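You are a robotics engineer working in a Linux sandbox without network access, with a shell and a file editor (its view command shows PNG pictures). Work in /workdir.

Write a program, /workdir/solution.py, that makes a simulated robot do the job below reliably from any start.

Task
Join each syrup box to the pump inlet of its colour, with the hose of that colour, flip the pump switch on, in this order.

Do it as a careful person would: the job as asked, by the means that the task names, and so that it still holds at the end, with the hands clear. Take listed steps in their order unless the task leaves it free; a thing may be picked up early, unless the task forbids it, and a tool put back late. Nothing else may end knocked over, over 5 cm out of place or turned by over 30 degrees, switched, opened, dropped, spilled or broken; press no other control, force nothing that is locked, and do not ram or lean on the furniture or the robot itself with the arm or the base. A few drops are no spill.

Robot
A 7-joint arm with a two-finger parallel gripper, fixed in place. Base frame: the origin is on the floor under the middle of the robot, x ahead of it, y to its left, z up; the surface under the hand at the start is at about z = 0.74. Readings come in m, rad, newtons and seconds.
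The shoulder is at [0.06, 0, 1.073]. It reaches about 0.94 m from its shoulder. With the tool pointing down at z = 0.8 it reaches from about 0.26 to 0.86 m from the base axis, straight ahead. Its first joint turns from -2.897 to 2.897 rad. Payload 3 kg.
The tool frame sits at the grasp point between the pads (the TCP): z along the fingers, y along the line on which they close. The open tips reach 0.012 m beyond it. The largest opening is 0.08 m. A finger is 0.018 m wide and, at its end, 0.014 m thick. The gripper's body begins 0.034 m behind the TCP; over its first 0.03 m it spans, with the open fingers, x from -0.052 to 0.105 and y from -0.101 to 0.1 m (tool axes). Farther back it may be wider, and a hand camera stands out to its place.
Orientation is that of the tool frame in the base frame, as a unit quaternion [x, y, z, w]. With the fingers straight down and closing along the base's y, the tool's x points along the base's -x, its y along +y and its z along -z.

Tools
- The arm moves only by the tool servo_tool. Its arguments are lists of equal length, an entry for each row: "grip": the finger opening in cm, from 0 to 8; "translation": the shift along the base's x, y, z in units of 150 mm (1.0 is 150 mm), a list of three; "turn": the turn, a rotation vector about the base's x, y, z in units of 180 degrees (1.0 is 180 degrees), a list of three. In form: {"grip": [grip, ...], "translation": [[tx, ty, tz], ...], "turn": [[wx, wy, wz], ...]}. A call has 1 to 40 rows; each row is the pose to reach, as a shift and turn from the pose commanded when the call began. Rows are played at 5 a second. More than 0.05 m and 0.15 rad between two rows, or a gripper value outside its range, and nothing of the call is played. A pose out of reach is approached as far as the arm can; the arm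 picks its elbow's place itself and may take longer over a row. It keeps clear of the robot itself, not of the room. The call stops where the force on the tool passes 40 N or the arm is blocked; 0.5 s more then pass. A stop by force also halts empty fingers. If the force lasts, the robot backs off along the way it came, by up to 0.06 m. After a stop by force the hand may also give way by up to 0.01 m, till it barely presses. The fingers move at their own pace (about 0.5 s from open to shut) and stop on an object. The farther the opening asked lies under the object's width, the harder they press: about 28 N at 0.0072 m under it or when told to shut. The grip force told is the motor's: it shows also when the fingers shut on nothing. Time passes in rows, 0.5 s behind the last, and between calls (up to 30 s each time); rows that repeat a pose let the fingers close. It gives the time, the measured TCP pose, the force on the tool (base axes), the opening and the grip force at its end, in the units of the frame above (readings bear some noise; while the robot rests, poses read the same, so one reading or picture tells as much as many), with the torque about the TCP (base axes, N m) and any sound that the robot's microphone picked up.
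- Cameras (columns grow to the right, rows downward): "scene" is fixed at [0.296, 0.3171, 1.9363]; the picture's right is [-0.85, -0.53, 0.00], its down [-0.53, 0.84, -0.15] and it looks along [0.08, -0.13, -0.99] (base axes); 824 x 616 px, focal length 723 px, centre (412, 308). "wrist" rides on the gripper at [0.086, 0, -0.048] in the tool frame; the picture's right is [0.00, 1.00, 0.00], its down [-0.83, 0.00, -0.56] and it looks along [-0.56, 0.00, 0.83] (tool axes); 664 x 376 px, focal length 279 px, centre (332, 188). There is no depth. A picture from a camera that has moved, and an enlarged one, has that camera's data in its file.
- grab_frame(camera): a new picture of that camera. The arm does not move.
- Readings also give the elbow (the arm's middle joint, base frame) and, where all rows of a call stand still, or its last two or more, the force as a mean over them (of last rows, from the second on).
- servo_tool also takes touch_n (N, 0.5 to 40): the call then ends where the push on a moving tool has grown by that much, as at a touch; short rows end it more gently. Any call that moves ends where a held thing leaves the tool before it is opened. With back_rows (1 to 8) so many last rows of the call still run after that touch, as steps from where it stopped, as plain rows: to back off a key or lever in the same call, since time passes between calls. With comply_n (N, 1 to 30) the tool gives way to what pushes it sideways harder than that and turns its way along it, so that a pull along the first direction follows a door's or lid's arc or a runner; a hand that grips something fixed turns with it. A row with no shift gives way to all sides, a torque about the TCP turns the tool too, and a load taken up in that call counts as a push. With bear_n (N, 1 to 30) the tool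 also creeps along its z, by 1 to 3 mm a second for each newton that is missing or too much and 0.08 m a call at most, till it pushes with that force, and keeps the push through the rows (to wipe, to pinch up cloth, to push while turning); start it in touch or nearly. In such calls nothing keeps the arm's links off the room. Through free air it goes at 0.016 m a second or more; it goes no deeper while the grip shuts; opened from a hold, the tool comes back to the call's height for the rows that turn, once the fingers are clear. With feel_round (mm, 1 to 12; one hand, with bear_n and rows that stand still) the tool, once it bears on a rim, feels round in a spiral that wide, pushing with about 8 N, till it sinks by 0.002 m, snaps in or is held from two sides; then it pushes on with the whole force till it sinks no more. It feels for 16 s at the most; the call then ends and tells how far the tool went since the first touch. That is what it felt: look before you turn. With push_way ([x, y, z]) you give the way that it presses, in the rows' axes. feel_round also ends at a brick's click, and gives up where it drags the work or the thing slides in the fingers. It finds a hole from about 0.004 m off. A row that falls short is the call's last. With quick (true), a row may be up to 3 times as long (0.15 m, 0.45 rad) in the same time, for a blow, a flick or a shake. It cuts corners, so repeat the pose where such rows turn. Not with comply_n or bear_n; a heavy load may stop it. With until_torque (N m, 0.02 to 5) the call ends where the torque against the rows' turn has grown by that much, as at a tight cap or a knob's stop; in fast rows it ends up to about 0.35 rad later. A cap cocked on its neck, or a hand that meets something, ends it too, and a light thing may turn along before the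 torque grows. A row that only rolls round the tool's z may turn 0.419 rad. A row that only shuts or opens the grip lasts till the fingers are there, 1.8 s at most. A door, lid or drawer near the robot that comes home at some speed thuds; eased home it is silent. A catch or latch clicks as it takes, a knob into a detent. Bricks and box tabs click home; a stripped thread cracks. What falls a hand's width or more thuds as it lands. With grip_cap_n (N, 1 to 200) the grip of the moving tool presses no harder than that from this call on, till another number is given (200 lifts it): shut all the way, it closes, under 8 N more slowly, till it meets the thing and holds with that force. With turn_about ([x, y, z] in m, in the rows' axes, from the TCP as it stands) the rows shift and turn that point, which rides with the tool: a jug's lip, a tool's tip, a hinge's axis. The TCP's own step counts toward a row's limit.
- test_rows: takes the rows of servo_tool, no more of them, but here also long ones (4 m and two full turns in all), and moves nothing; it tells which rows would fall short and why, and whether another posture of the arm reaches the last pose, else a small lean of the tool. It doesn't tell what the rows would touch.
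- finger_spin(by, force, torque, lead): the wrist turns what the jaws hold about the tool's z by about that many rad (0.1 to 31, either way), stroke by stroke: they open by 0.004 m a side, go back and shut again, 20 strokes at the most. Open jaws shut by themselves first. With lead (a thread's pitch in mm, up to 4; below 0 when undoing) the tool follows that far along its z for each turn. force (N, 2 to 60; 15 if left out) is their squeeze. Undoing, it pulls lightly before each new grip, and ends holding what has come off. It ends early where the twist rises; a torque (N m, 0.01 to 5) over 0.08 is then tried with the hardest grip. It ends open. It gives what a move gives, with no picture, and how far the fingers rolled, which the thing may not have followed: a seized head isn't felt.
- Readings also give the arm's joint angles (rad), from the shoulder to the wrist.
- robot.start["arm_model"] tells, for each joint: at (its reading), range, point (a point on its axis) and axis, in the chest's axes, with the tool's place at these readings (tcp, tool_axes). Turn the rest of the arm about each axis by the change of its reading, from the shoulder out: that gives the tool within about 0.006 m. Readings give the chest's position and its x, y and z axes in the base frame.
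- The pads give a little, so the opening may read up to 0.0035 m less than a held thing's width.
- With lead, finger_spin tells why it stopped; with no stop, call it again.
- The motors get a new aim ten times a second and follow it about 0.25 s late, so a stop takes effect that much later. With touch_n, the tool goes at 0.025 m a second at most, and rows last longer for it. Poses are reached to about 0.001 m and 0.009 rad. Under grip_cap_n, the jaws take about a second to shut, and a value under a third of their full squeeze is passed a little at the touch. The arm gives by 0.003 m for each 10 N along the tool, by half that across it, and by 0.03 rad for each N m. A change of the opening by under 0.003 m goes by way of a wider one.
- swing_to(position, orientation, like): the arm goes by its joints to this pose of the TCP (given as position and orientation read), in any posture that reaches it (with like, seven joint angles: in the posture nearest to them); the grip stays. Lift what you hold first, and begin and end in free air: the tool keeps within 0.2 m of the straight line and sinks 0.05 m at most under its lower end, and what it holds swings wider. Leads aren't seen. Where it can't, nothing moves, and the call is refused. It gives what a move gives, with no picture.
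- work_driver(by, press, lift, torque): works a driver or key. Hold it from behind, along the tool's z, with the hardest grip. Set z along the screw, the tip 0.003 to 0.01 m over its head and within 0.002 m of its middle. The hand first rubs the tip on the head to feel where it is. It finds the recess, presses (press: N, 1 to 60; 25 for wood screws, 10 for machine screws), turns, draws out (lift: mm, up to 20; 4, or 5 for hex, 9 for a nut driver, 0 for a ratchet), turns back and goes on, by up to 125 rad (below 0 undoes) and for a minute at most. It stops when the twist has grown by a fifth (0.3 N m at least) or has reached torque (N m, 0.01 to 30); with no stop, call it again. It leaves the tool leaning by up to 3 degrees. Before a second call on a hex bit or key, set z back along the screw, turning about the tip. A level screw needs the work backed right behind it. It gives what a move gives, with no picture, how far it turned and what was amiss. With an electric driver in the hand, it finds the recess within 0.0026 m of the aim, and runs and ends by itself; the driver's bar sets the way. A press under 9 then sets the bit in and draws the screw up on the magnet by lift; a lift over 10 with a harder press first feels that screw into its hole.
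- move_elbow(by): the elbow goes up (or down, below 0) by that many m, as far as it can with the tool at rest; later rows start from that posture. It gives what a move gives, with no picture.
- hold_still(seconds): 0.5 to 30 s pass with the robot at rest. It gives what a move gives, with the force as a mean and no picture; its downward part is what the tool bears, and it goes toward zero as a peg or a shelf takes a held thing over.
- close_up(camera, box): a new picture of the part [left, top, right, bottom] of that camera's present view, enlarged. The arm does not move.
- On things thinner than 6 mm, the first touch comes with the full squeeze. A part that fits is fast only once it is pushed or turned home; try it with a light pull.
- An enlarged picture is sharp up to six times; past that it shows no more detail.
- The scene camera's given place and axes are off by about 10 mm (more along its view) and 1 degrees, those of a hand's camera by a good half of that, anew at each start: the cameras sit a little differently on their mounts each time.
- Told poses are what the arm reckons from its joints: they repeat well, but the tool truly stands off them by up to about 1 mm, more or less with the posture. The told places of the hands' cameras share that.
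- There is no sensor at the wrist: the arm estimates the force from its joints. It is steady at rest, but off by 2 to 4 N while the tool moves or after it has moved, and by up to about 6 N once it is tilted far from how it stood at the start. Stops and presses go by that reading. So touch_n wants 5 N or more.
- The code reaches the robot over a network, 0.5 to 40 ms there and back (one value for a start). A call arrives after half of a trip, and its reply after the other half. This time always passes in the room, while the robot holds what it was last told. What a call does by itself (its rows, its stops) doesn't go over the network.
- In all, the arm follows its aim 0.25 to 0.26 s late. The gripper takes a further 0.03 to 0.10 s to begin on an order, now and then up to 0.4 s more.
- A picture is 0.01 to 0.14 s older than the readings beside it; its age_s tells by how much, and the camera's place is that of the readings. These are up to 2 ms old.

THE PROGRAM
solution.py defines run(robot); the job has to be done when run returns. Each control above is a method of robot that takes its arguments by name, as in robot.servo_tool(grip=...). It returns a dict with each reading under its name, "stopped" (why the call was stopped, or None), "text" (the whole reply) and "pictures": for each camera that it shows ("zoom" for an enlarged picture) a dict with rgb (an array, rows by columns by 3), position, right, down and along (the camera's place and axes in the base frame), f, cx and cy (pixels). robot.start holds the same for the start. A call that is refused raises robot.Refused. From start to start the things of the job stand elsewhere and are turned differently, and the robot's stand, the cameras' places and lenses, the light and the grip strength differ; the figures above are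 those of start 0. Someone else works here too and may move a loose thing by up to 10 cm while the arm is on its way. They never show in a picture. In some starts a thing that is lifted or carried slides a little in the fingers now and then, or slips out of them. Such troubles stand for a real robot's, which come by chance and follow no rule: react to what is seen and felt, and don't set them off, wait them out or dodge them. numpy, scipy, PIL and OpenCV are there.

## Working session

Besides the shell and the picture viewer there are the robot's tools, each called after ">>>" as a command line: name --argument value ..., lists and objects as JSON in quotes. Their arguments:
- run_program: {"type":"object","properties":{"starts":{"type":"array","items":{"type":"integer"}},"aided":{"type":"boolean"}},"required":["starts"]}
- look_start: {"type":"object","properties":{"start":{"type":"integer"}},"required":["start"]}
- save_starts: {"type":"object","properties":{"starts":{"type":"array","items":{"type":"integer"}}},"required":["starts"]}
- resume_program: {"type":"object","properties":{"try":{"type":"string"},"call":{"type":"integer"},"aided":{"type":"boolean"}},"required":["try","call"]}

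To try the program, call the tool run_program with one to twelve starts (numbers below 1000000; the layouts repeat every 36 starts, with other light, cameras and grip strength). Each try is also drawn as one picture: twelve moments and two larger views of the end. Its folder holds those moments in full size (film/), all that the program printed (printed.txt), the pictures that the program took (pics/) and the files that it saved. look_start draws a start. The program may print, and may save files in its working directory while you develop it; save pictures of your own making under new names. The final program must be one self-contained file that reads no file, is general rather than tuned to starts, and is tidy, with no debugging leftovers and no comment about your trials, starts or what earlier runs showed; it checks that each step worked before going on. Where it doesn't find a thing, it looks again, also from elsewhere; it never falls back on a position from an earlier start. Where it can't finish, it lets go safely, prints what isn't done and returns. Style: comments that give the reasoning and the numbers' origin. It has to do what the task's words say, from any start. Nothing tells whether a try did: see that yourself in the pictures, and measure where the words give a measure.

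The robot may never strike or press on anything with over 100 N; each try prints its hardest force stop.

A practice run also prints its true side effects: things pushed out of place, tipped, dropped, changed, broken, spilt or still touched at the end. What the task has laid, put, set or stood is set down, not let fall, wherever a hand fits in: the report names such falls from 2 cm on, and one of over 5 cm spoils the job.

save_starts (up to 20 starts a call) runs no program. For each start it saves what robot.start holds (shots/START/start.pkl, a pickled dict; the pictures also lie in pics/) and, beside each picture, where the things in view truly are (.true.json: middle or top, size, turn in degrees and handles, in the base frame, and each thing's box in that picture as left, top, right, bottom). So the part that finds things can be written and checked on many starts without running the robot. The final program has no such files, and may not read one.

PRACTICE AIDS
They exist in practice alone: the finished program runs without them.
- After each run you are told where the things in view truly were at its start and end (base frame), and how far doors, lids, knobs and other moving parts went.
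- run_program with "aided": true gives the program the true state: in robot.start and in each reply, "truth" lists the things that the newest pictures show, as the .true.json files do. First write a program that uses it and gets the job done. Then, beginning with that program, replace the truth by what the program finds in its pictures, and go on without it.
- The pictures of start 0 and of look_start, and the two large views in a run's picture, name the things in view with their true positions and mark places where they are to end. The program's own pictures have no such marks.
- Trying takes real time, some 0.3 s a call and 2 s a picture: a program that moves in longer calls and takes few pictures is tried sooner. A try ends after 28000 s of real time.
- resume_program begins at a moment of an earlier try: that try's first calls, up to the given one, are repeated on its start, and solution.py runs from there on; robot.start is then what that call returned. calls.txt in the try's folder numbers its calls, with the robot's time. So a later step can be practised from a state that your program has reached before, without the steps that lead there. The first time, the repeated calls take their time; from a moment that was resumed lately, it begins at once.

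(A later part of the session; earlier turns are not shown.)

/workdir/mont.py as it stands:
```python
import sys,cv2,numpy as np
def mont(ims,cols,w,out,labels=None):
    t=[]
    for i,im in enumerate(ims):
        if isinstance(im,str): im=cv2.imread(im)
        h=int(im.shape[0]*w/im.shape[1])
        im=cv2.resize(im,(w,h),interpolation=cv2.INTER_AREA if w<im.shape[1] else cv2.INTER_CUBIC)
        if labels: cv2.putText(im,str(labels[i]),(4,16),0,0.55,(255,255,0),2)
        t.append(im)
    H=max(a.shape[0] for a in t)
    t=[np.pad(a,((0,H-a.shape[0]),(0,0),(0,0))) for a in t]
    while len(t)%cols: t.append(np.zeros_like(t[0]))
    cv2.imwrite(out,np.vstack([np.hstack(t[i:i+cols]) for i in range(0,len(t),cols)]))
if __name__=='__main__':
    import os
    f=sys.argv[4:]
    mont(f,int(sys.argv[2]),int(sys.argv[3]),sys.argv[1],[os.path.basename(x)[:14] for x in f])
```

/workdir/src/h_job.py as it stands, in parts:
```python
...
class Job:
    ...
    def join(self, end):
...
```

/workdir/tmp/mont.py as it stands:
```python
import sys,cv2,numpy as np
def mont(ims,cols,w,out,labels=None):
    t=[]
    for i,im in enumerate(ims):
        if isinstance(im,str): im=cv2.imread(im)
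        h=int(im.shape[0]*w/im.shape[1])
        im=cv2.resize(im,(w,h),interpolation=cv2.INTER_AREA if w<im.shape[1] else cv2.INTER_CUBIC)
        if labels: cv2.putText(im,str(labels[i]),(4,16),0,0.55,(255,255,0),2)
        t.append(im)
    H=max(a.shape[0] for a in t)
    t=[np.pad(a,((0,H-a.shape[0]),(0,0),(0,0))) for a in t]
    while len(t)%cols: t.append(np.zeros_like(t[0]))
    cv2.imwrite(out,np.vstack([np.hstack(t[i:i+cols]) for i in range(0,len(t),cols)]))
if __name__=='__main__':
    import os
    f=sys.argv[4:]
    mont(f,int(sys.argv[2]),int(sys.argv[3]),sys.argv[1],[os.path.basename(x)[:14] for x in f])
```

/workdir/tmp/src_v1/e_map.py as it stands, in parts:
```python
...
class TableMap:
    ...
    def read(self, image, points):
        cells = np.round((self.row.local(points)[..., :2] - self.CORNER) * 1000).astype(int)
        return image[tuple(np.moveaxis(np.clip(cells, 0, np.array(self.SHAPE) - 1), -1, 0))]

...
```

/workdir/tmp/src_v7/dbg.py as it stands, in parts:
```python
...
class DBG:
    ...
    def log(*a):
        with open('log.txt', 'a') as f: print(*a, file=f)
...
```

View /workdir/tmp/m.png

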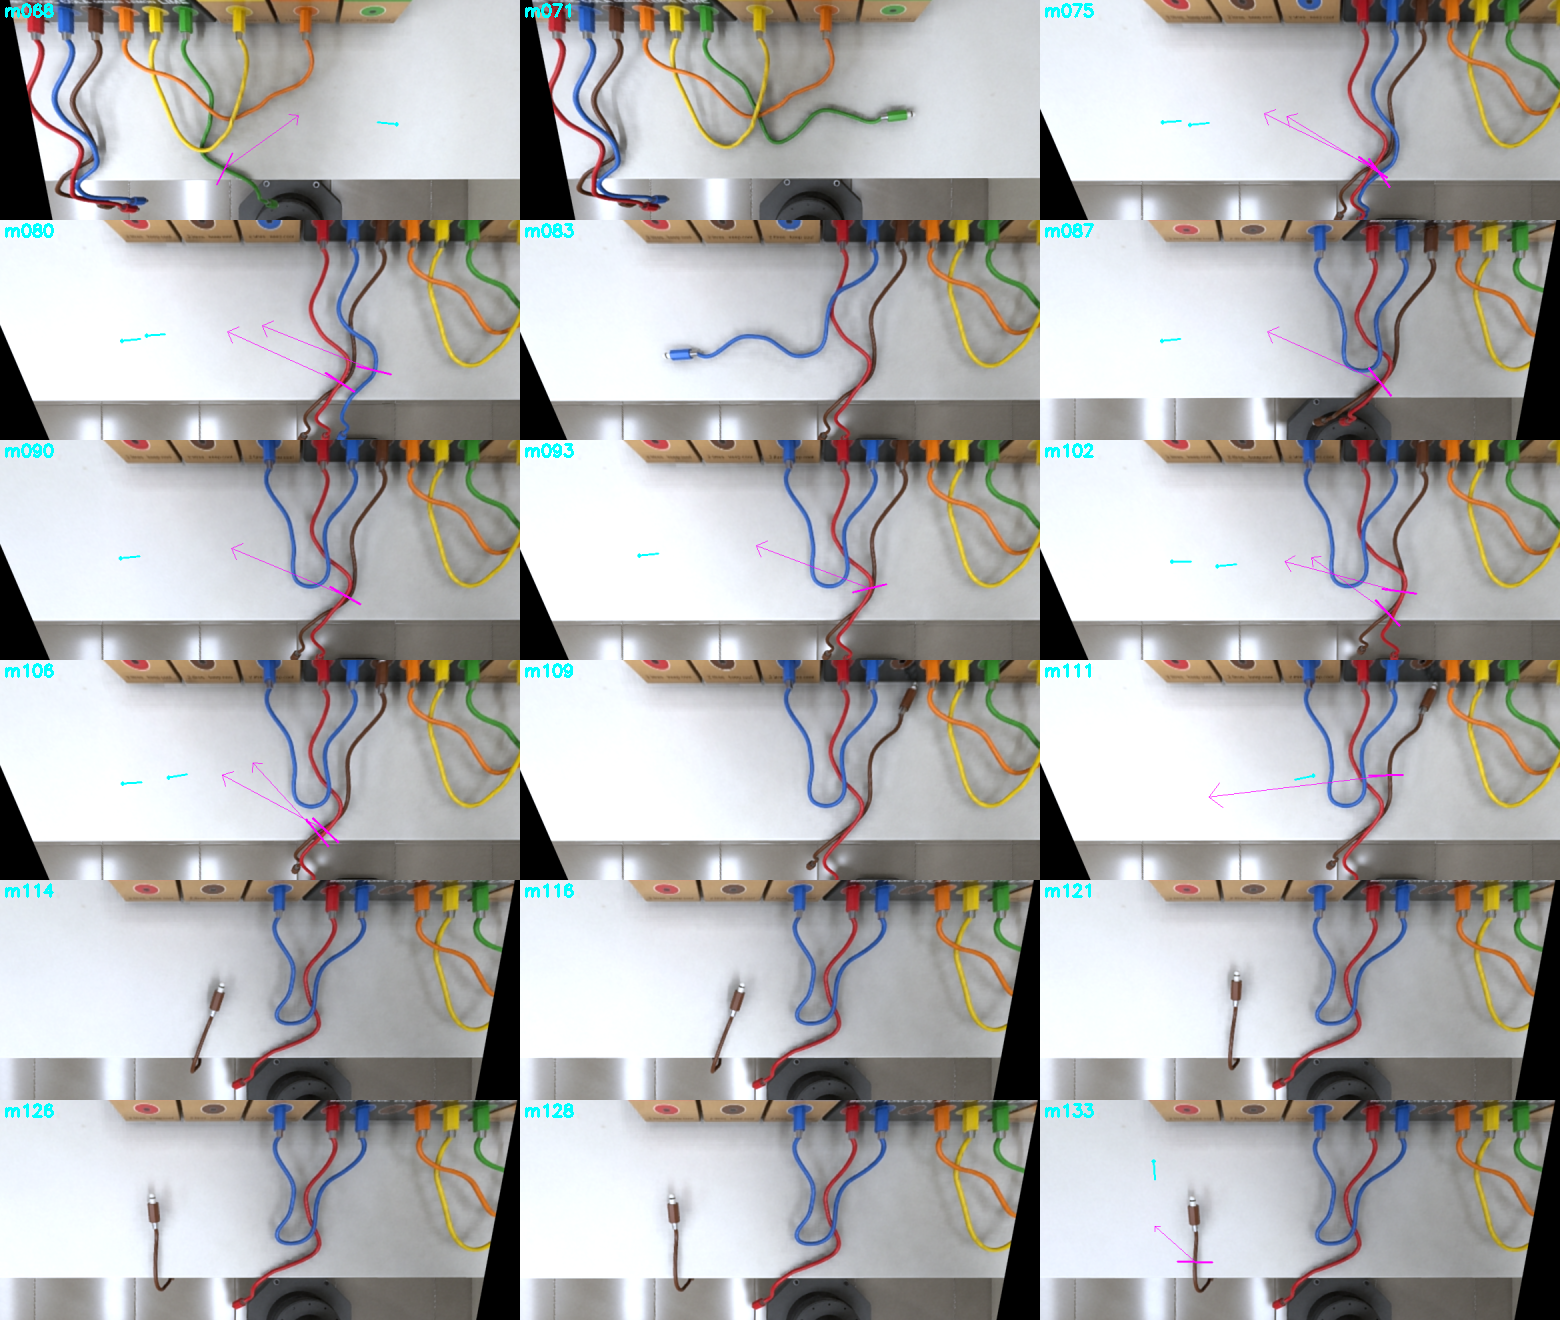

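```bash
cd /workdir; for d in runs/035_start57; do awk '/^fetch\?/{f[$2$3]=$0} /^MOVE/{m=f[$2$3]; n=0} /^  t/{p2=p1;p1=l;l=$0} /held back/{print m; print p1; print l}' $d/log.txt | cut -c1-150 | sed 's/q \[.*//' ; done; grep -n " pop" -B3 runs/035_start57/log.txt | cut -c1-170; ls runs/035_start57/b*.jpg | sed 's/.*\///' | tr '\n' ' '
```

```text
fetch? ('red', 'box') GUESS cost 4.7 plug [-347.  128.] 175 to [-151.  368.] 95 grip [-221.   80.] 144 0 z13 to [-140.  243.] 49
  t844.9 [0.4421, 0.2559, 0.8738] [132.8, 20.6, 12.0] F [-1.1, -2.2, -1.5] w 0.0059 
  t848.7 [0.4628, 0.3196, 0.8732] [88.4, 20.4, 12.1] F [4.5, -4.5, -4.7] w 0.0059 
fetch? ('red', 'box') GUESS cost 2.7 plug [-346.  116.] 177 to [-149.  369.] 95 grip [-213.   70.] 129 0 z13 to [-137.  239.] 32
  t975.0 [0.4508, 0.2476, 0.8783] [118.2, 17.1, 18.1] F [0.3, -2.3, -0.8] w 0.0053 
  t978.0 [0.4644, 0.2973, 0.8781] [83.7, 17.0, 17.7] F [3.4, -4.1, -4.1] w 0.0053 
fetch? ('red', 'box') GUESS cost 2.4 plug [-346.  128.] 175 to [-145.  371.] 95 grip [-203.   62.] 150 0 z13 to [-133.  233.] 56
  t1016.4 [0.4644, 0.2354, 0.8834] [144.1, 24.2, 10.6] F [-1.1, -1.4, -2.0] w 0.0053 
  t1019.4 [0.4724, 0.2842, 0.8835] [108.3, 23.8, 10.3] F [4.7, -4.3, -5.6] w 0.0053 
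fetch? ('red', 'box') GUESS cost 3.0 plug [-346.  106.] 179 to [-141.  372.] 95 grip [-193.   56.] -167 0 z16 to [-128.  226.] 94
  t1059.2 [0.4818, 0.2268, 0.8896] [-173.8, 27.2, -6.6] F [-1.0, -1.9, -3.3] w 0.005 
  t1061.6 [0.4818, 0.259, 0.888] [158.6, 27.6, -6.5] F [2.6, -3.6, -5.3] w 0.005 
fetch? ('red', 'box') GUESS cost 3.9 plug [-346.   77.] -176 to [-150.  369.] 95 grip [-211.   49.] 160 0 z15 to [-138.  241.] 56
  t1101.5 [0.4491, 0.2305, 0.8763] [148.8, 22.4, 9.8] F [-0.7, -1.1, -0.8] w 0.0053 
  t1103.9 [0.4486, 0.2644, 0.875] [127.4, 22.4, 9.7] F [4.4, -2.8, -4.9] w 0.0053 
fetch? ('red', 'box') GUESS cost 2.5 plug [-344.   67.] -174 to [-146.  357.] 90 grip [-187.   42.] -174 0 z27 to [-146.  206.] 74
  t1144.0 [0.4912, 0.2199, 0.8926] [178.4, 28.5, 0.3] F [-0.7, -1.5, -3.4] w 0.0053 
  t1146.3 [0.489, 0.2504, 0.8915] [144.9, 28.6, 0.3] F [2.6, -3.6, -5.9] w 0.0053 
fetch? ('red', 'box') GUESS cost 3.8 plug [-344.  139.] 173 to [-153.  367.] 95 grip [-226.   92.] 137 0 z13 to [-142.  246.] 44
  t1244.3 [0.4378, 0.2707, 0.8707] [121.6, 19.2, 12.9] F [0.1, 0.0, -1.6] w 0.0073 
  t1248.0 [0.463, 0.3316, 0.8699] [79.2, 19.2, 13.3] F [-0.6, -1.5, -2.4] w 0.0073 
954-  t1232.0 [0.3993, 0.2408, 0.7531] [136.9, -0.1, -0.0] F [0.5, -0.7, -0.7] w 0.0257 q [0.6, 0.4, 0.0, 2.6, -0.0, 0.1, -1.7]   
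955-  t1237.5 [0.3994, 0.2408, 0.753] [136.8, -0.2, -0.2] F [1.2, -1.6, -1.1] w 0.0073 q [0.6, 0.4, 0.0, 2.6, -0.0, 0.1, -1.7]   
956-  t1244.3 [0.4378, 0.2707, 0.8707] [121.6, 19.2, 12.9] F [0.1, 0.0, -1.6] w 0.0073 q [0.3, 0.2, 0.2, 2.3, 0.4, 0.8, -1.8]   
957:  t1248.0 [0.463, 0.3316, 0.8699] [79.2, 19.2, 13.3] F [-0.6, -1.5, -2.4] w 0.0073 q [0.4, 0.3, 0.2, 2.3, 0.7, 0.6, -1.3] stopped in row 11: the force on the tool cha
b006_down.jpg b007_released.jpg b013_down.jpg b014_released.jpg b016_down.jpg b017_released.jpg b023_down.jpg b024_released.jpg b026_spread.jpg b027_down.jpg b028_released.jpg b034_down.jpg b035_released.jpg b041_down.jpg b042_released.jpg b044_down.jpg b045_released.jpg b051_spread.jpg b052_spread.jpg b053_spread.jpg b055_down.jpg b056_released.jpg b062_down.jpg b063_released.jpg b069_down.jpg b070_released.jpg b076_spread.jpg b077_spread.jpg b078_down.jpg b079_released.jpg b081_down.jpg b082_released.jpg b088_down.jpg b089_released.jpg b091_down.jpg b092_released.jpg b094_down.jpg b095_released.jpg b097_down.jpg b098_released.jpg b100_down.jpg b101_released.jpg b103_spread.jpg b104_down.jpg b105_released.jpg b107_down.jpg b108_released.jpg b112_down.jpg b113_released.jpg b119_down.jpg b120_released.jpg b124_down.jpg b125_released.jpg b131_down.jpg b132_released.jpg b134_down.jpg b135_released.jpg b141_down.jpg b142_released.jpg b144_down.jpg b145_released.jpg b149_down.jpg b150_released.jpg b152_down.jpg b153_released.jpg b163_down.jpg b164_released.jpg b169_down.jpg b170_released.jpg b174_down.jpg b175_released.jpg b177_down.jpg b178_released.jpg b180_down.jpg b181_released.jpg b184_down.jpg b185_released.jpg b187_down.jpg b188_released.jpg b194_down.jpg b195_released.jpg b197_down.jpg b198_released.jpg b200_down.jpg b201_released.jpg b205_down.jpg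 b206_released.jpg b208_down.jpg b209_released.jpg b215_down.jpg b216_released.jpg b220_down.jpg b221_released.jpg b225_down.jpg b226_released.jpg b228_down.jpg b229_released.jpg b231_down.jpg b232_released.jpg b236_down.jpg b237_released.jpg b239_down.jpg b240_released.jpg 
```

```bash
cd /workdir; cat > t_w.py <<'E'
import re,glob,sys
for d in sorted(glob.glob('runs/03[15]_start*')+glob.glob('runs/026_start*')):
    L=open(d+'/log.txt').read().split('\n'); out=[]
    for i,l in enumerate(L):
        if l.startswith('MOVE'):
            w=None;prev=1;res='';
            for m in L[i+1:]:
                if m.startswith('MAP'): break
                if m.startswith('TROUBLE'): res='H' if 'held' in m else 'x' if 'alone' in m else ''
                r=re.search(r' w ([\d.e-]+)',m)
                if r and w is None and float(r.group(1))<0.02: w=float(r.group(1))
            if w is not None: out.append('%.1f%s%s'%(w*1e3,'' if 'box' in l else 'i',res))
    print(d[5:],' '.join(out))
E
python3 t_w.py; python3 mont.py tmp/m.png 2 900 runs/035_start53/b*spread.jpg; ls runs/035_start53/b*spread.jpg | wc -l
```

```text
026_start102 7.7i 4.3i 4.6i 14.4i 4.8i 5.3 14.6 5.3 5.3
026_start141 4.9i 5.0i 5.0i 5.0i 5.0i 5.0 5.0 14.9 14.9 0.0x 4.9 5.0 5.2 5.0 7.6 14.9i 14.8i
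026_start47 5.3i 4.9i 5.3i 5.3i 4.9i 4.9 4.9 4.9 5.3H 4.9 4.9
026_start51 5.2i 5.2i 5.2i 5.2i 5.0i 5.0i 5.2i 5.2 5.6H 5.6 5.0 5.2 5.2 5.2 5.2i
026_start54 5.0i 14.8i 4.9i 14.6ix 5.2i 5.0i 5.0 5.0 5.0 5.0 9.7x 9.2H 9.4 14.8
026_start75 
031_start111 
031_start43 4.8i 4.8i 4.8i 5.2i 5.2 9.6x 5.2 4.8 4.8 14.8 4.8 4.8
031_start45 5.2i 5.2i 4.8i 5.2i 5.2 5.6H 5.6 5.6 15.2 5.2 5.2 5.6 14.8
031_start50 4.7i 5.0i 4.7i 4.7i 5.0 4.7 5.0 5.4H 5.4H 5.4 5.4 5.0 5.0
031_start56 5.4i 5.4i 5.0i 5.4i 5.0i 5.8H 5.0 5.4 5.4H 5.4H 5.4 14.8
031_start58 5.2i 5.2i 5.2i 5.2i 0.0x 5.2 5.2 5.2 5.8 5.2
031_start65 4.9i 5.3i 5.1i 5.4i 4.6i 4.9i 5.1 5.1 5.3 5.1 9.2 5.3
031_start72 5.1i 5.1i 4.8i 4.8i 5.1 4.8 4.8 4.8 4.5 5.1 4.8 4.8 5.4
035_start147 4.9i 5.0i 4.8i 5.0i 4.7i 4.8i 5.8 5.0H 7.4 5.0 5.0
035_start48 7.3i 4.8i 5.0i 9.8x 8.1 14.6 5.0 5.3 5.3 4.8 4.8 5.0
035_start49 5.0i 14.7i 4.8i 5.0i 4.8H 5.3 14.9 5.0 5.0 5.0 5.3 5.0
035_start52 5.1i 5.1i 5.1i 5.7 7.8 7.8 5.4 5.4 5.1 5.1
035_start53 5.0i 5.0i 5.0i 4.7i 5.0i 7.3i 5.5 5.5H 5.3 5.0 5.0 5.0 9.0 4.8 5.0 5.5 5.0 5.0 5.0
035_start55 4.8i 5.0i 5.0i 5.0i 5.6 14.6 14.8 0.0x 5.4 4.8 5.4 14.8 5.2 7.6
035_start57 5.0i 5.0i 4.6i 4.6i 5.0i 5.0i 4.6i 5.0i 5.0 5.0 4.6 6.3H 5.0 5.3H 5.3H 5.3H 5.3H 5.3H 8.6 7.3H 5.3i 5.0i 5.0i 4.6 4.6 5.0 5.0 5.0 4.6 4.6 7.3i 5.0 5.0 5.0 5.0i 5.0 5.0 7.3i 5.0i 14.9i 4.6 5.0i 4.6i 5.0 7.3 5.0 14.5i 7.6i
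035_start81 5.1i 5.1i 5.1i 5.1i 5.9 5.1 5.5 5.1 5.1 5.1
24
```

```bash
cd /workdir; python3 - <<'E'
import glob,cv2,os
from mont import mont
fs=sorted(glob.glob('runs/035_start53/b*spread.jpg'))
mont([cv2.imread(f)[130:,100:564] for f in fs],4,464,'tmp/m.png',[os.path.basename(f)[:4] for f in fs])
E
grep '^SPREAD\|^MOVE\|^MAP\|^TROUBLE' runs/035_start53/log.txt | sed -n '/m04/,$p' | tr '\n' ' ' | sed 's/MAP/\nMAP/g' | grep SPREAD | cut -c1-120
```

```text
MAP m046 MOVE ('orange', 'box') SPREAD 0.0054 SPREAD 0.0050 SPREAD 0.0143 TROUBLE the fingers came down on something 
MAP m062 MOVE ('green', 'box') SPREAD 0.0053 SPREAD 0.0044 SPREAD 0.0046 TROUBLE the fingers came down on something 
MAP m066 MOVE ('green', 'box') SPREAD 0.0051 
MAP m080 MOVE ('blue', 'box') SPREAD 0.0057 SPREAD 0.0055 SPREAD 0.0057 TROUBLE the fingers came down on something 
MAP m084 MOVE ('blue', 'box') SPREAD 0.0070 SPREAD 0.0069 SPREAD 0.0063 TROUBLE the fingers came down on something 
MAP m091 MOVE ('red', 'box') SPREAD 0.0051 SPREAD 0.0059 SPREAD 0.0159 TROUBLE the fingers came down on something 
MAP m095 MOVE ('red', 'box') SPREAD 0.0154 SPREAD 0.0149 SPREAD 0.0104 TROUBLE the fingers came down on something 
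MAP m102 MOVE ('brown', 'box') SPREAD 0.0052 SPREAD 0.0048 SPREAD 0.0050 TROUBLE the fingers came down on something 
MAP m106 MOVE ('brown', 'box') SPREAD 0.0083 SPREAD 0.0081 
```

View /workdir/tmp/m.png

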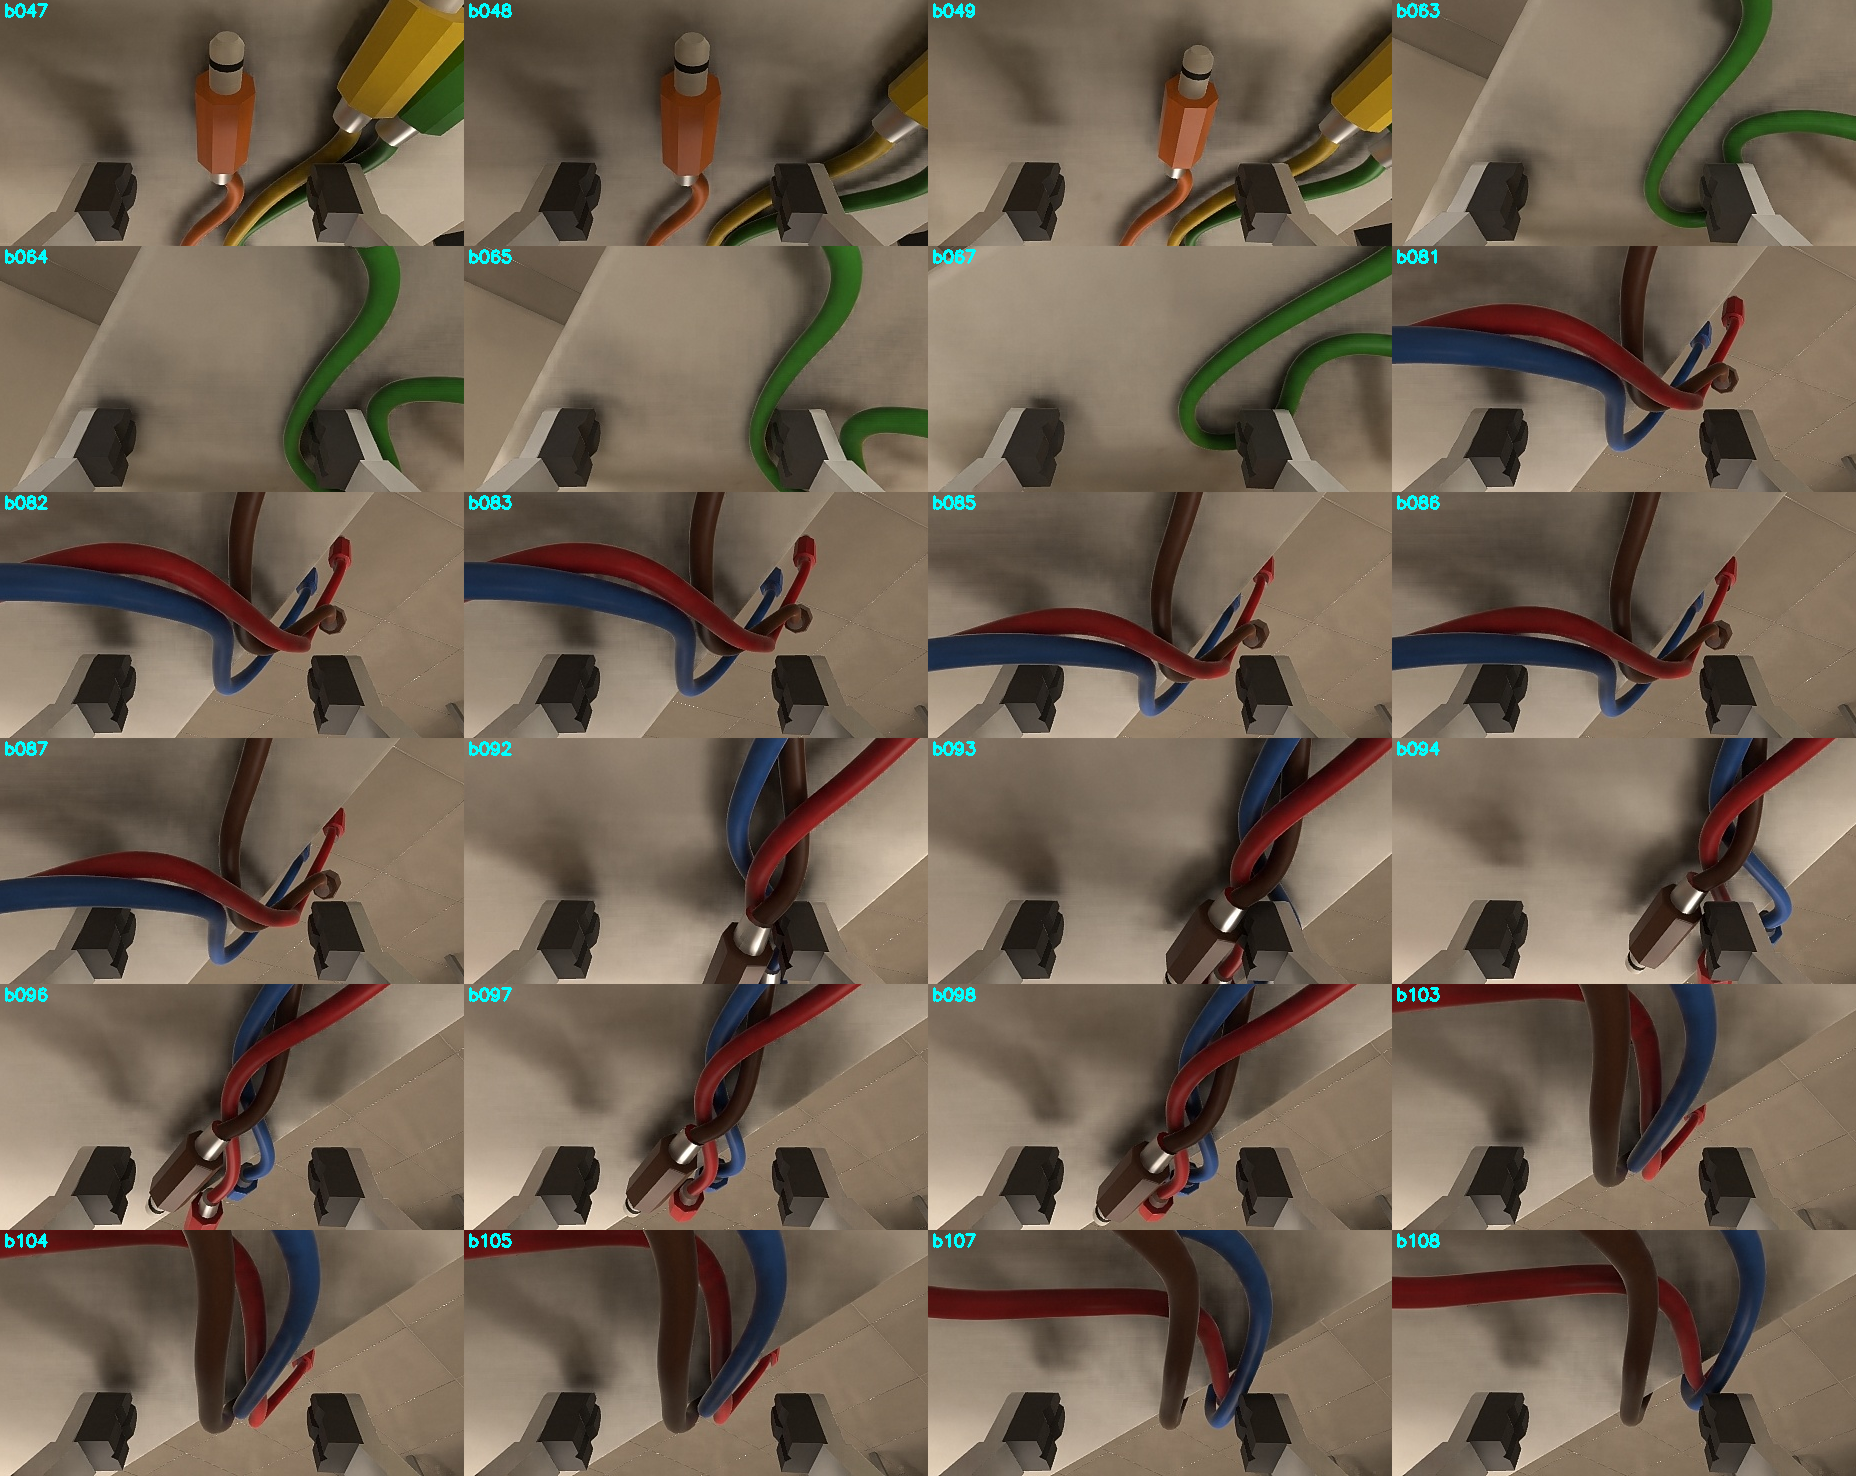

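```bash
cd /workdir; grep "limit at 40" -B4 -A2 runs/035_start147/log.txt | cut -c1-200; for s in 147 49 55 48; do echo == $s; grep -n "^FEEL" -B12 -A3 runs/035_start$s/log.txt | sed 's/q \[[^]]*\]//' | cut -c1-150| grep -v "^[0-9]*-swing"; done | head -90; python3 mont.py tmp/m.png 2 900 runs/035_start5[35]/b*hooked.jpg
```

```text
  t22.9 [0.4635, -0.0577, 0.94] [0.2, 35.2, -0.2] F [1.2, 0.9, 2.6] w 0.0 q [0.8, -0.3, -1.2, 2.7, -2.1, -0.0, 1.6]   
  t24.1 [0.4636, -0.058, 0.9261] [0.3, 37.5, 1.1] F [-0.7, 1.0, -0.2] w 0.0 q [1.0, -0.5, -1.5, 2.7, -2.2, 0.1, 1.6]   
  t24.9 [0.4632, -0.0578, 0.9202] [-0.1, 37.1, 0.8] F [0.6, 0.5, 2.1] w 0.0 q [1.0, -0.5, -1.5, 2.7, -2.2, 0.2, 1.5]   
  t26.4 [0.4637, -0.0578, 0.8315] [0.3, 35.3, 0.0] F [0.1, -0.3, 1.8] w 0.0 q [1.4, -0.7, -1.9, 2.7, -2.5, 0.4, 1.6]   
  t28.8 [0.482, -0.0568, 0.8317] [0.4, 35.1, 0.5] F [0.1, -0.2, 1.7] w 0.0 q [1.4, -0.8, -1.9, 2.6, -2.4, 0.4, 1.5] stopped in row 10: the force on the tool passed its limit at 40 N (the read  
  t29.9 [0.4569, -0.0566, 0.8321] [0.3, 35.2, 0.3] F [1.5, 1.5, 1.8] w 0.0 q [1.3, -0.8, -1.9, 2.7, -2.4, 0.4, 1.6]   
  t30.9 [0.4569, -0.0565, 0.8321] [0.3, 35.2, 0.3] F [1.6, 1.0, 1.7] w 0.026 q [1.3, -0.8, -1.9, 2.7, -2.4, 0.4, 1.6]   
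== 147
267-  t290.3 [0.427, 0.5977, 0.7783] [140.6, -23.9, 0.2] F [-0.1, 0.4, 0.2] w 0.0258    
268-  t292.3 [0.4269, 0.5971, 0.7583] [140.5, -23.8, 0.2] F [-0.2, 1.0, 0.9] w 0.0258    
269-  t293.2 [0.4269, 0.5971, 0.7583] [140.5, -23.8, 0.2] F [-0.6, 0.9, 1.0] w 0.0148    
270-  t294.8 [0.4268, 0.5973, 0.8349] [140.5, -24.0, 0.2] F [0.6, 1.0, -1.0] w 0.0148    
271-  t296.5 [0.4239, 0.4785, 0.8394] [159.8, -21.3, 0.9] F [-0.7, 1.8, -0.7] w 0.0148    
272-  t297.8 [0.4493, 0.3595, 0.8435] [-179.8, -20.1, 0.0] F [-1.1, 1.9, 0.8] w 0.0148    
273-  t300.0 [0.4791, 0.36, 0.7921] [-179.8, -20.1, -0.1] F [-0.7, 0.4, 1.5] w 0.0148    
274-  t302.1 [0.487, 0.36, 0.7919] [-179.8, -20.1, -0.1] F [-2.2, 0.7, 0.6] w 0.0148  stopped in row 7: the force on the tool changed by as much as wa
275-  t302.8 [0.4872, 0.3601, 0.792] [-179.8, -19.9, 0.0] F [-8.1, -1.0, 2.1] w 0.0148    
276-  t303.6 [0.4874, 0.3601, 0.792] [-179.8, -19.8, 0.0] F [-12.2, -2.3, 2.5] w 0.0148    
277-  t304.3 [0.4875, 0.3602, 0.7921] [-179.7, -19.7, 0.2] F [-17.1, -2.5, 3.8] w 0.0148    
278-  t305.0 [0.4877, 0.3601, 0.7921] [-179.7, -19.6, 0.3] F [-20.1, -4.0, 4.3] w 0.0148    
279:FEEL
280-  t306.2 [0.4834, 0.3595, 0.7917] [-179.6, -20.0, -0.1] F [0.3, 0.5, 0.6] w 0.0148    
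281-  t320.2 [0.4934, 0.3599, 0.7974] [-179.5, -19.7, -0.0] F [-0.1, 1.3, 0.0] w 0.0148  stopped in row 4: it sank and bears again, or is held from tw
282-  t321.1 [0.4933, 0.36, 0.7974] [-179.5, -19.8, -0.0] F [5.1, 0.9, -0.9] w 0.0148    
== 49
517-  t588.0 [0.5087, -0.1467, 0.7567] [-103.9, 28.8, 0.1] F [-1.4, 0.7, 0.4] w 0.0258    
518-  t588.9 [0.5083, -0.1473, 0.7564] [-104.0, 29.0, 0.0] F [0.0, 1.4, -0.3] w 0.0147    
519-  t590.5 [0.508, -0.1468, 0.8348] [-104.0, 29.0, -0.1] F [-0.1, 2.1, -1.3] w 0.0147    
520-  t592.3 [0.5538, -0.1293, 0.8406] [-52.3, 25.9, -0.4] F [-0.8, -0.7, -1.3] w 0.0147    
521-  t594.1 [0.5998, -0.1129, 0.8457] [0.1, 29.1, 0.2] F [-0.5, 0.3, 1.5] w 0.0147    
522-aim ('orange', 'box') 28 [ 0.3  0.5 -0.2] 24
523-  t596.4 [0.6298, -0.1123, 0.7944] [-0.1, 29.1, 0.1] F [-1.1, -0.7, -0.6] w 0.0145    
524-  t598.0 [0.6346, -0.1117, 0.7939] [-0.1, 29.1, 0.3] F [-4.4, -0.2, 1.8] w 0.0145  stopped in row 5: the force on the tool changed by as much as w
525-  t598.8 [0.6347, -0.1118, 0.7938] [0.1, 29.0, 0.2] F [-8.1, 1.1, 2.2] w 0.0145    
526-  t599.5 [0.6348, -0.1118, 0.7937] [0.0, 29.0, 0.1] F [-13.0, 1.0, 2.8] w 0.0145    
527-  t600.2 [0.6352, -0.1121, 0.7938] [0.1, 28.7, 0.2] F [-19.0, 1.5, 2.1] w 0.0147    
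528-  t601.0 [0.6361, -0.1122, 0.7934] [0.1, 28.6, 0.2] F [-21.2, 1.4, 1.8] w 0.0147    
529:FEEL
530-  t602.2 [0.6348, -0.1118, 0.7944] [0.1, 29.1, -0.1] F [-1.7, -0.2, 0.8] w 0.0147    
531-  t609.9 [0.6429, -0.1123, 0.7894] [-0.2, 27.8, -0.7] F [-1.8, -0.9, 1.7] w 0.0145  stopped in row 4: it sank and bears again, or is held from two
532-  t610.6 [0.6429, -0.1123, 0.7893] [-0.2, 27.8, -0.7] F [-1.0, -1.4, 2.5] w 0.0145    
== 55
515-  t555.4 [0.399, -0.2351, 0.8356] [-93.7, 29.0, 0.1] F [0.8, 1.1, -1.0] w 0.015    
516-  t557.0 [0.4236, -0.2397, 0.8383] [-69.1, 27.1, -0.6] F [-0.9, 2.4, -1.1] w 0.015    
517-  t559.0 [0.452, -0.2444, 0.8429] [-36.0, 24.8, 1.8] F [0.0, 0.1, -1.9] w 0.015    
518-  t560.9 [0.4808, -0.2495, 0.8464] [-4.0, 29.0, 0.1] F [0.2, 3.1, -1.5] w 0.015    
519-aim ('green', 'box') 60 [ 2.4  0.1 -0.5] 62
520-  t563.0 [0.5122, -0.2516, 0.7937] [-4.1, 29.1, -0.2] F [0.3, 1.5, -1.2] w 0.015    
521-  t564.7 [0.5232, -0.2525, 0.7945] [-4.1, 29.2, -0.2] F [-3.6, 4.0, -0.1] w 0.015    
522-  t565.5 [0.5238, -0.2524, 0.7947] [-4.2, 29.1, -0.2] F [-5.5, 4.0, 1.4] w 0.015    
523-  t566.2 [0.526, -0.2528, 0.7943] [-4.1, 29.1, -0.2] F [-8.5, 2.7, 0.8] w 0.015    
524-  t566.9 [0.5264, -0.2528, 0.7943] [-4.2, 29.1, -0.2] F [-12.8, 3.4, 1.7] w 0.015    
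525-  t567.6 [0.5266, -0.2529, 0.7944] [-4.1, 28.9, -0.1] F [-18.0, 5.7, 3.9] w 0.015    
526-  t568.3 [0.5283, -0.2532, 0.7943] [-4.2, 28.9, -0.2] F [-18.7, 4.7, 1.9] w 0.015    
527:FEEL
528-  t569.8 [0.5161, -0.2514, 0.7942] [-4.1, 29.1, -0.1] F [0.2, 1.5, -0.9] w 0.015    
529-  t587.5 [0.531, -0.249, 0.7921] [-4.6, 28.6, 0.6] F [-7.5, 1.9, -3.3] w 0.015    [0.0063, 0.0037, -0.002]
530-  t589.1 [0.5309, -0.2491, 0.7919] [-4.4, 29.0, 0.5] F [-0.8, 2.7, -2.6] w 0.015  stopped in row 4: the force on the tool changed by as much as wa
== 48
716-  t812.6 [0.4895, 0.4944, 0.8376] [57.5, 26.1, 0.3] F [-1.8, -3.2, 0.8] w 0.0146    
717-  t814.3 [0.5197, 0.4983, 0.8412] [27.1, 27.1, 0.8] F [-1.1, -1.6, -0.4] w 0.0146    
718-  t815.9 [0.5498, 0.5026, 0.8448] [-0.2, 29.3, 0.1] F [-1.1, -0.7, 1.6] w 0.0143    
719-aim ('red', 'box') 43 [ 0.8 -0.2 -0.6] 42
720-  t818.2 [0.5802, 0.5021, 0.7916] [-0.2, 29.2, 0.1] F [-1.0, -2.2, 0.6] w 0.0143    
721-  t820.1 [0.5895, 0.5019, 0.7918] [-0.2, 29.2, 0.1] F [0.7, -1.7, 0.3] w 0.0143  stopped in row 6: the force on the tool changed by as much as was
722-  t820.8 [0.5895, 0.502, 0.7918] [-0.3, 29.2, -0.1] F [-5.2, -4.0, 1.8] w 0.0143    
723-  t821.5 [0.5904, 0.5022, 0.7918] [-0.3, 29.1, -0.1] F [-8.6, -5.3, 2.2] w 0.0143    
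724-  t822.2 [0.5913, 0.502, 0.7918] [-0.3, 29.0, -0.2] F [-11.7, -5.2, 2.6] w 0.0143    
725-  t823.0 [0.5915, 0.5023, 0.7914] [-0.3, 28.8, -0.2] F [-15.2, -6.0, 3.0] w 0.0143    
726-  t823.7 [0.5918, 0.5023, 0.7909] [-0.3, 28.7, -0.3] F [-18.7, -7.1, 2.6] w 0.0143    
727-  t824.4 [0.5935, 0.5028, 0.7909] [-0.3, 28.5, -0.2] F [-20.3, -5.2, 2.1] w 0.0143    
728:FEEL
729-  t826.0 [0.5839, 0.502, 0.7911] [-0.6, 28.8, -0.1] F [-1.7, -3.0, 0.5] w 0.0143    
730-  t842.8 [0.599, 0.5011, 0.7967] [0.1, 27.5, 0.2] F [-3.5, -1.4, 0.9] w 0.0146  stopped in row 4: it sank and bears again, or is held from two sid
731-  t843.5 [0.599, 0.5011, 0.7967] [0.1, 27.5, 0.2] F [-3.2, -1.4, 1.3] w 0.0146    
```

View /workdir/tmp/m.png

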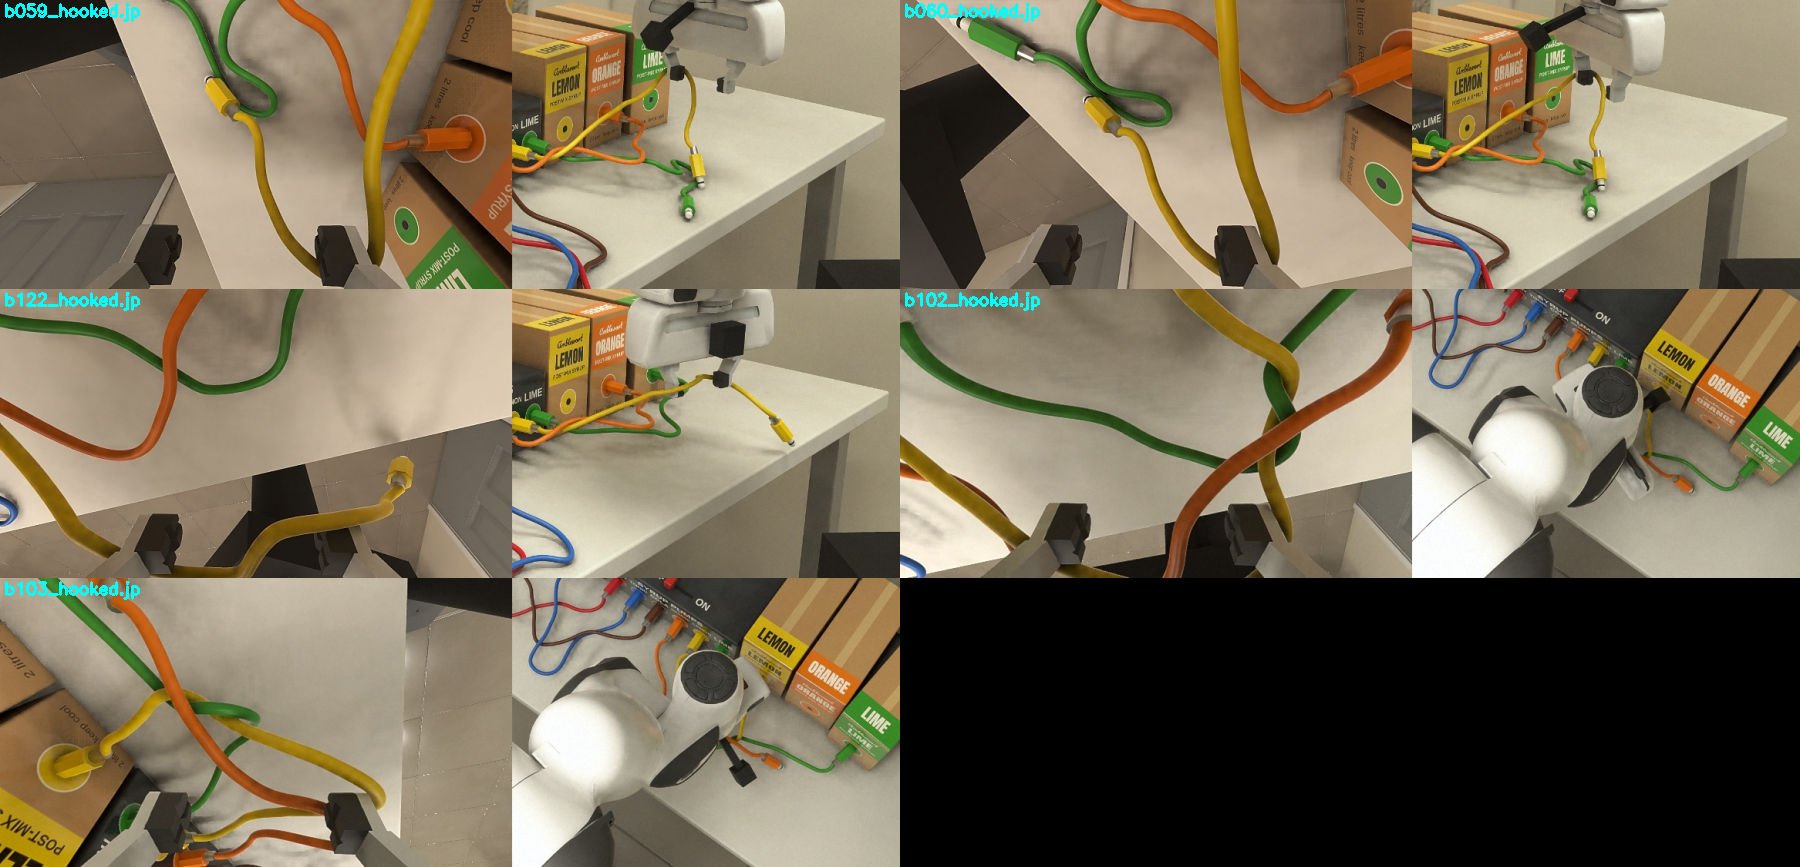

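```bash
cd /workdir; grep -h "thud" -B3 runs/035_start*/log.txt runs/031_start50/log.txt runs/026_start{51,47}/log.txt | sed 's/q \[[^]]*\]//' | cut -c1-140; sed -n '/^push/,/^MAP/p' runs/035_start147/log.txt | sed 's/q \[[^]]*\]//' | cut -c1-150 | grep -v ^swing | head -40
```

```text
  t866.6 [0.5389, 0.3079, 0.7695] [57.9, -0.1, 0.1] F [-1.1, 0.3, 1.6] w 0.0601    
  t874.0 [0.5387, 0.3071, 0.9388] [57.9, -0.1, -0.1] F [-0.3, -1.4, -1.0] w 0.0598    
swing [0.5 0.1 0.  2.  0.1 1.2 0.5] margin 1.02
  t876.2 [0.5056, 0.2903, 1.0304] [0.1, -12.7, 0.0] F [-0.3, 1.5, -0.7] w 0.0601   thud 
--
  t736.6 [0.2219, -0.377, 0.7698] [74.8, 0.2, -0.1] F [0.8, 0.6, -0.4] w 0.06    
  t743.9 [0.2215, -0.3768, 0.9392] [74.8, 0.2, -0.1] F [1.9, -0.3, -1.8] w 0.06    
swing [-1.1  0.1 -0.   2.  -0.1  1.5 -0.3] margin 1.04
  t747.9 [0.2587, -0.4426, 1.0302] [-44.8, -25.0, 0.2] F [0.4, 1.3, -0.9] w 0.06   thud 
--
  t1083.2 [0.5256, -0.1014, 0.7699] [47.6, -0.0, 0.3] F [0.7, 1.0, 0.2] w 0.0598    
  t1090.5 [0.5259, -0.1016, 0.9405] [47.6, -0.0, 0.3] F [0.6, -0.1, -1.4] w 0.0597    
swing [-0.2 -0.2 -0.   2.3  0.1  1.2  0.5] margin 0.70
  t1093.3 [0.4911, -0.0816, 1.0304] [-44.7, -12.9, 0.0] F [1.7, 0.4, 0.7] w 0.0598   thud 
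--
  t843.0 [0.0548, 0.6618, 0.7727] [102.9, -0.3, -0.1] F [-2.8, -0.7, -1.2] w 0.0601    
  t850.2 [0.0554, 0.6618, 0.9384] [102.8, -0.3, -0.1] F [1.0, -1.1, -2.7] w 0.0601    
swing [1.5 0.9 0.1 0.8 0.3 1.8 0.7] margin 0.44
  t852.8 [0.0471, 0.7058, 1.0298] [44.7, -25.0, 0.0] F [-2.9, -0.9, 0.8] w 0.0605   thud 
--
  t887.9 [0.0648, 0.6267, 0.7694] [133.1, -0.1, -0.2] F [-2.5, -0.9, -0.7] w 0.0605    
  t895.3 [0.0647, 0.6267, 0.9395] [133.2, -0.0, -0.3] F [-0.2, -2.3, -3.2] w 0.0601    
swing [1.5 0.2 0.  1.9 0.2 1.2 0.6] margin 1.12
  t898.0 [0.0817, 0.5628, 1.0303] [44.7, -13.1, 0.1] F [-3.0, -0.3, -0.2] w 0.0605   thud 
--
  t455.5 [0.3908, 0.045, 0.85] [144.1, 0.1, 0.0] F [0.3, 0.6, -1.7] w 0.0265    
  t457.2 [0.3908, 0.0451, 0.9396] [144.1, -0.0, 0.1] F [1.0, 2.4, -2.5] w 0.023    
swing [-0.2 -0.6  0.4  2.7  0.3  1.3 -0.1] margin 0.33
  t461.7 [0.3549, 0.0598, 1.0301] [-0.2, -13.1, -0.1] F [0.0, 1.7, -0.4] w 0.0259   thud 
--
  t810.4 [0.0882, 0.5469, 0.7697] [126.4, -0.0, 0.0] F [-1.1, -0.4, 2.3] w 0.06    
  t811.7 [0.0882, 0.547, 0.8301] [126.4, -0.0, 0.0] F [-0.8, 0.3, 2.4] w 0.06    
  t812.7 [0.0887, 0.5468, 0.8503] [126.4, -0.0, 0.0] F [-1.3, -0.1, 0.6] w 0.0258    
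  t813.8 [0.0889, 0.5465, 0.9398] [126.4, -0.1, -0.1] F [-0.1, 0.9, 4.6] w 0.0258   thud 
push -1 -1.6323579606775924 0.021447835094813676
  t20.8 [0.4055, 0.0388, 0.9495] [0.3, 10.0, -0.0] F [0.5, 1.0, 1.2] w 0.0    
  t22.9 [0.4635, -0.0577, 0.94] [0.2, 35.2, -0.2] F [1.2, 0.9, 2.6] w 0.0    
  t24.1 [0.4636, -0.058, 0.9261] [0.3, 37.5, 1.1] F [-0.7, 1.0, -0.2] w 0.0    
  t24.9 [0.4632, -0.0578, 0.9202] [-0.1, 37.1, 0.8] F [0.6, 0.5, 2.1] w 0.0    
  t26.4 [0.4637, -0.0578, 0.8315] [0.3, 35.3, 0.0] F [0.1, -0.3, 1.8] w 0.0    
  t28.8 [0.482, -0.0568, 0.8317] [0.4, 35.1, 0.5] F [0.1, -0.2, 1.7] w 0.0  stopped in row 10: the force on the tool passed its limit at 40 N (the rea
  t29.9 [0.4569, -0.0566, 0.8321] [0.3, 35.2, 0.3] F [1.5, 1.5, 1.8] w 0.0    
  t30.9 [0.4569, -0.0565, 0.8321] [0.3, 35.2, 0.3] F [1.6, 1.0, 1.7] w 0.026    
  t32.1 [0.4569, -0.0566, 0.9395] [0.2, 34.8, 0.3] F [0.5, 1.6, -1.1] w 0.026    
  t34.0 [0.4048, 0.0395, 0.9499] [0.4, 10.1, 0.1] F [0.5, 0.5, -0.2] w 0.026    
box green 60 [-0.0296 -0.3557] yaw 1.1 med 0.10
box yellow 60 [-0.0012 -0.1718] yaw -0.3 med 0.08
box orange 60 [-0.0012 -0.2619] yaw 0.1 med 0.11
push -1 -1.142255992724112 0.01555782218328266
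  t35.1 [0.4049, 0.0395, 0.9499] [0.2, 10.1, 0.1] F [0.0, -0.8, -0.2] w 0.0    
  t37.3 [0.4691, -0.0562, 0.9405] [0.4, 35.2, 0.0] F [0.8, 0.9, 2.0] w 0.0    
  t38.4 [0.4691, -0.0564, 0.9259] [0.3, 37.2, 1.1] F [1.5, -0.1, 2.7] w 0.0    
  t39.3 [0.4691, -0.0561, 0.9206] [0.4, 37.2, 1.1] F [0.7, -0.5, 1.2] w 0.0    
  t40.7 [0.4691, -0.0562, 0.8314] [0.6, 35.0, 0.3] F [1.6, -0.6, 1.5] w 0.0    
  t43.4 [0.4964, -0.0549, 0.8318] [0.5, 34.8, 0.4] F [-13.0, -0.3, 2.0] w 0.0    
  t44.6 [0.4735, -0.0552, 0.8324] [0.4, 35.0, 0.2] F [1.6, 1.2, 0.2] w 0.0    
  t45.5 [0.4735, -0.0552, 0.8324] [0.4, 35.0, 0.2] F [1.9, 0.9, -0.2] w 0.026    
  t46.7 [0.474, -0.0554, 0.9393] [0.2, 34.9, -0.1] F [-0.6, 1.0, -1.4] w 0.026    
  t48.7 [0.4047, 0.0393, 0.9502] [0.3, 9.8, -0.0] F [0.7, -0.2, 0.1] w 0.026    
box green 60 [-0.0145 -0.3553] yaw 1.0 med 0.09
box yellow 60 [-0.0007 -0.1717] yaw -0.2 med 0.07
box orange 60 [-0.0006 -0.2619] yaw 0.1 med 0.09
  t51.5 [0.4455, 0.0193, 1.0302] [0.2, -25.3, 0.1] F [-0.1, 2.6, -0.9] w 0.026    
  t52.9 [0.3548, 0.1592, 1.0303] [0.5, -13.0, -0.1] F [-0.1, 0.5, -0.5] w 0.026    
edge -0.24199999999999994
MAP m000
```

```bash
cd /workdir; python3 - <<'E'
import glob,cv2,os,re
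from mont import mont
fs=[];labs=[]
for d in sorted(glob.glob('runs/035_start*')+['runs/031_start50']):
    L=open(d+'/log.txt').read().split('\n')
    for i,l in enumerate(L):
        if 'thud' in l or (l.startswith('HOOKED') and not any(x.startswith('HOOKED') for x in L[i-5:i])):
            n=int(next(x for x in L[i:] if x.startswith('MAP')).split('m')[1])
            bs=[f for f in sorted(glob.glob(d+'/b*.jpg')) if int(os.path.basename(f)[1:4])<n]
            k=max(j for j,f in enumerate(bs) if 'down' in f)
            fs+=bs[k:k+2]; labs+=[d[-2:]+os.path.basename(f)[:9] for f in bs[k:k+2]]
mont([cv2.imread(f)[:,:664] for f in fs],4,480,'tmp/m.png',labs)
E
```

```text
(no output)
```

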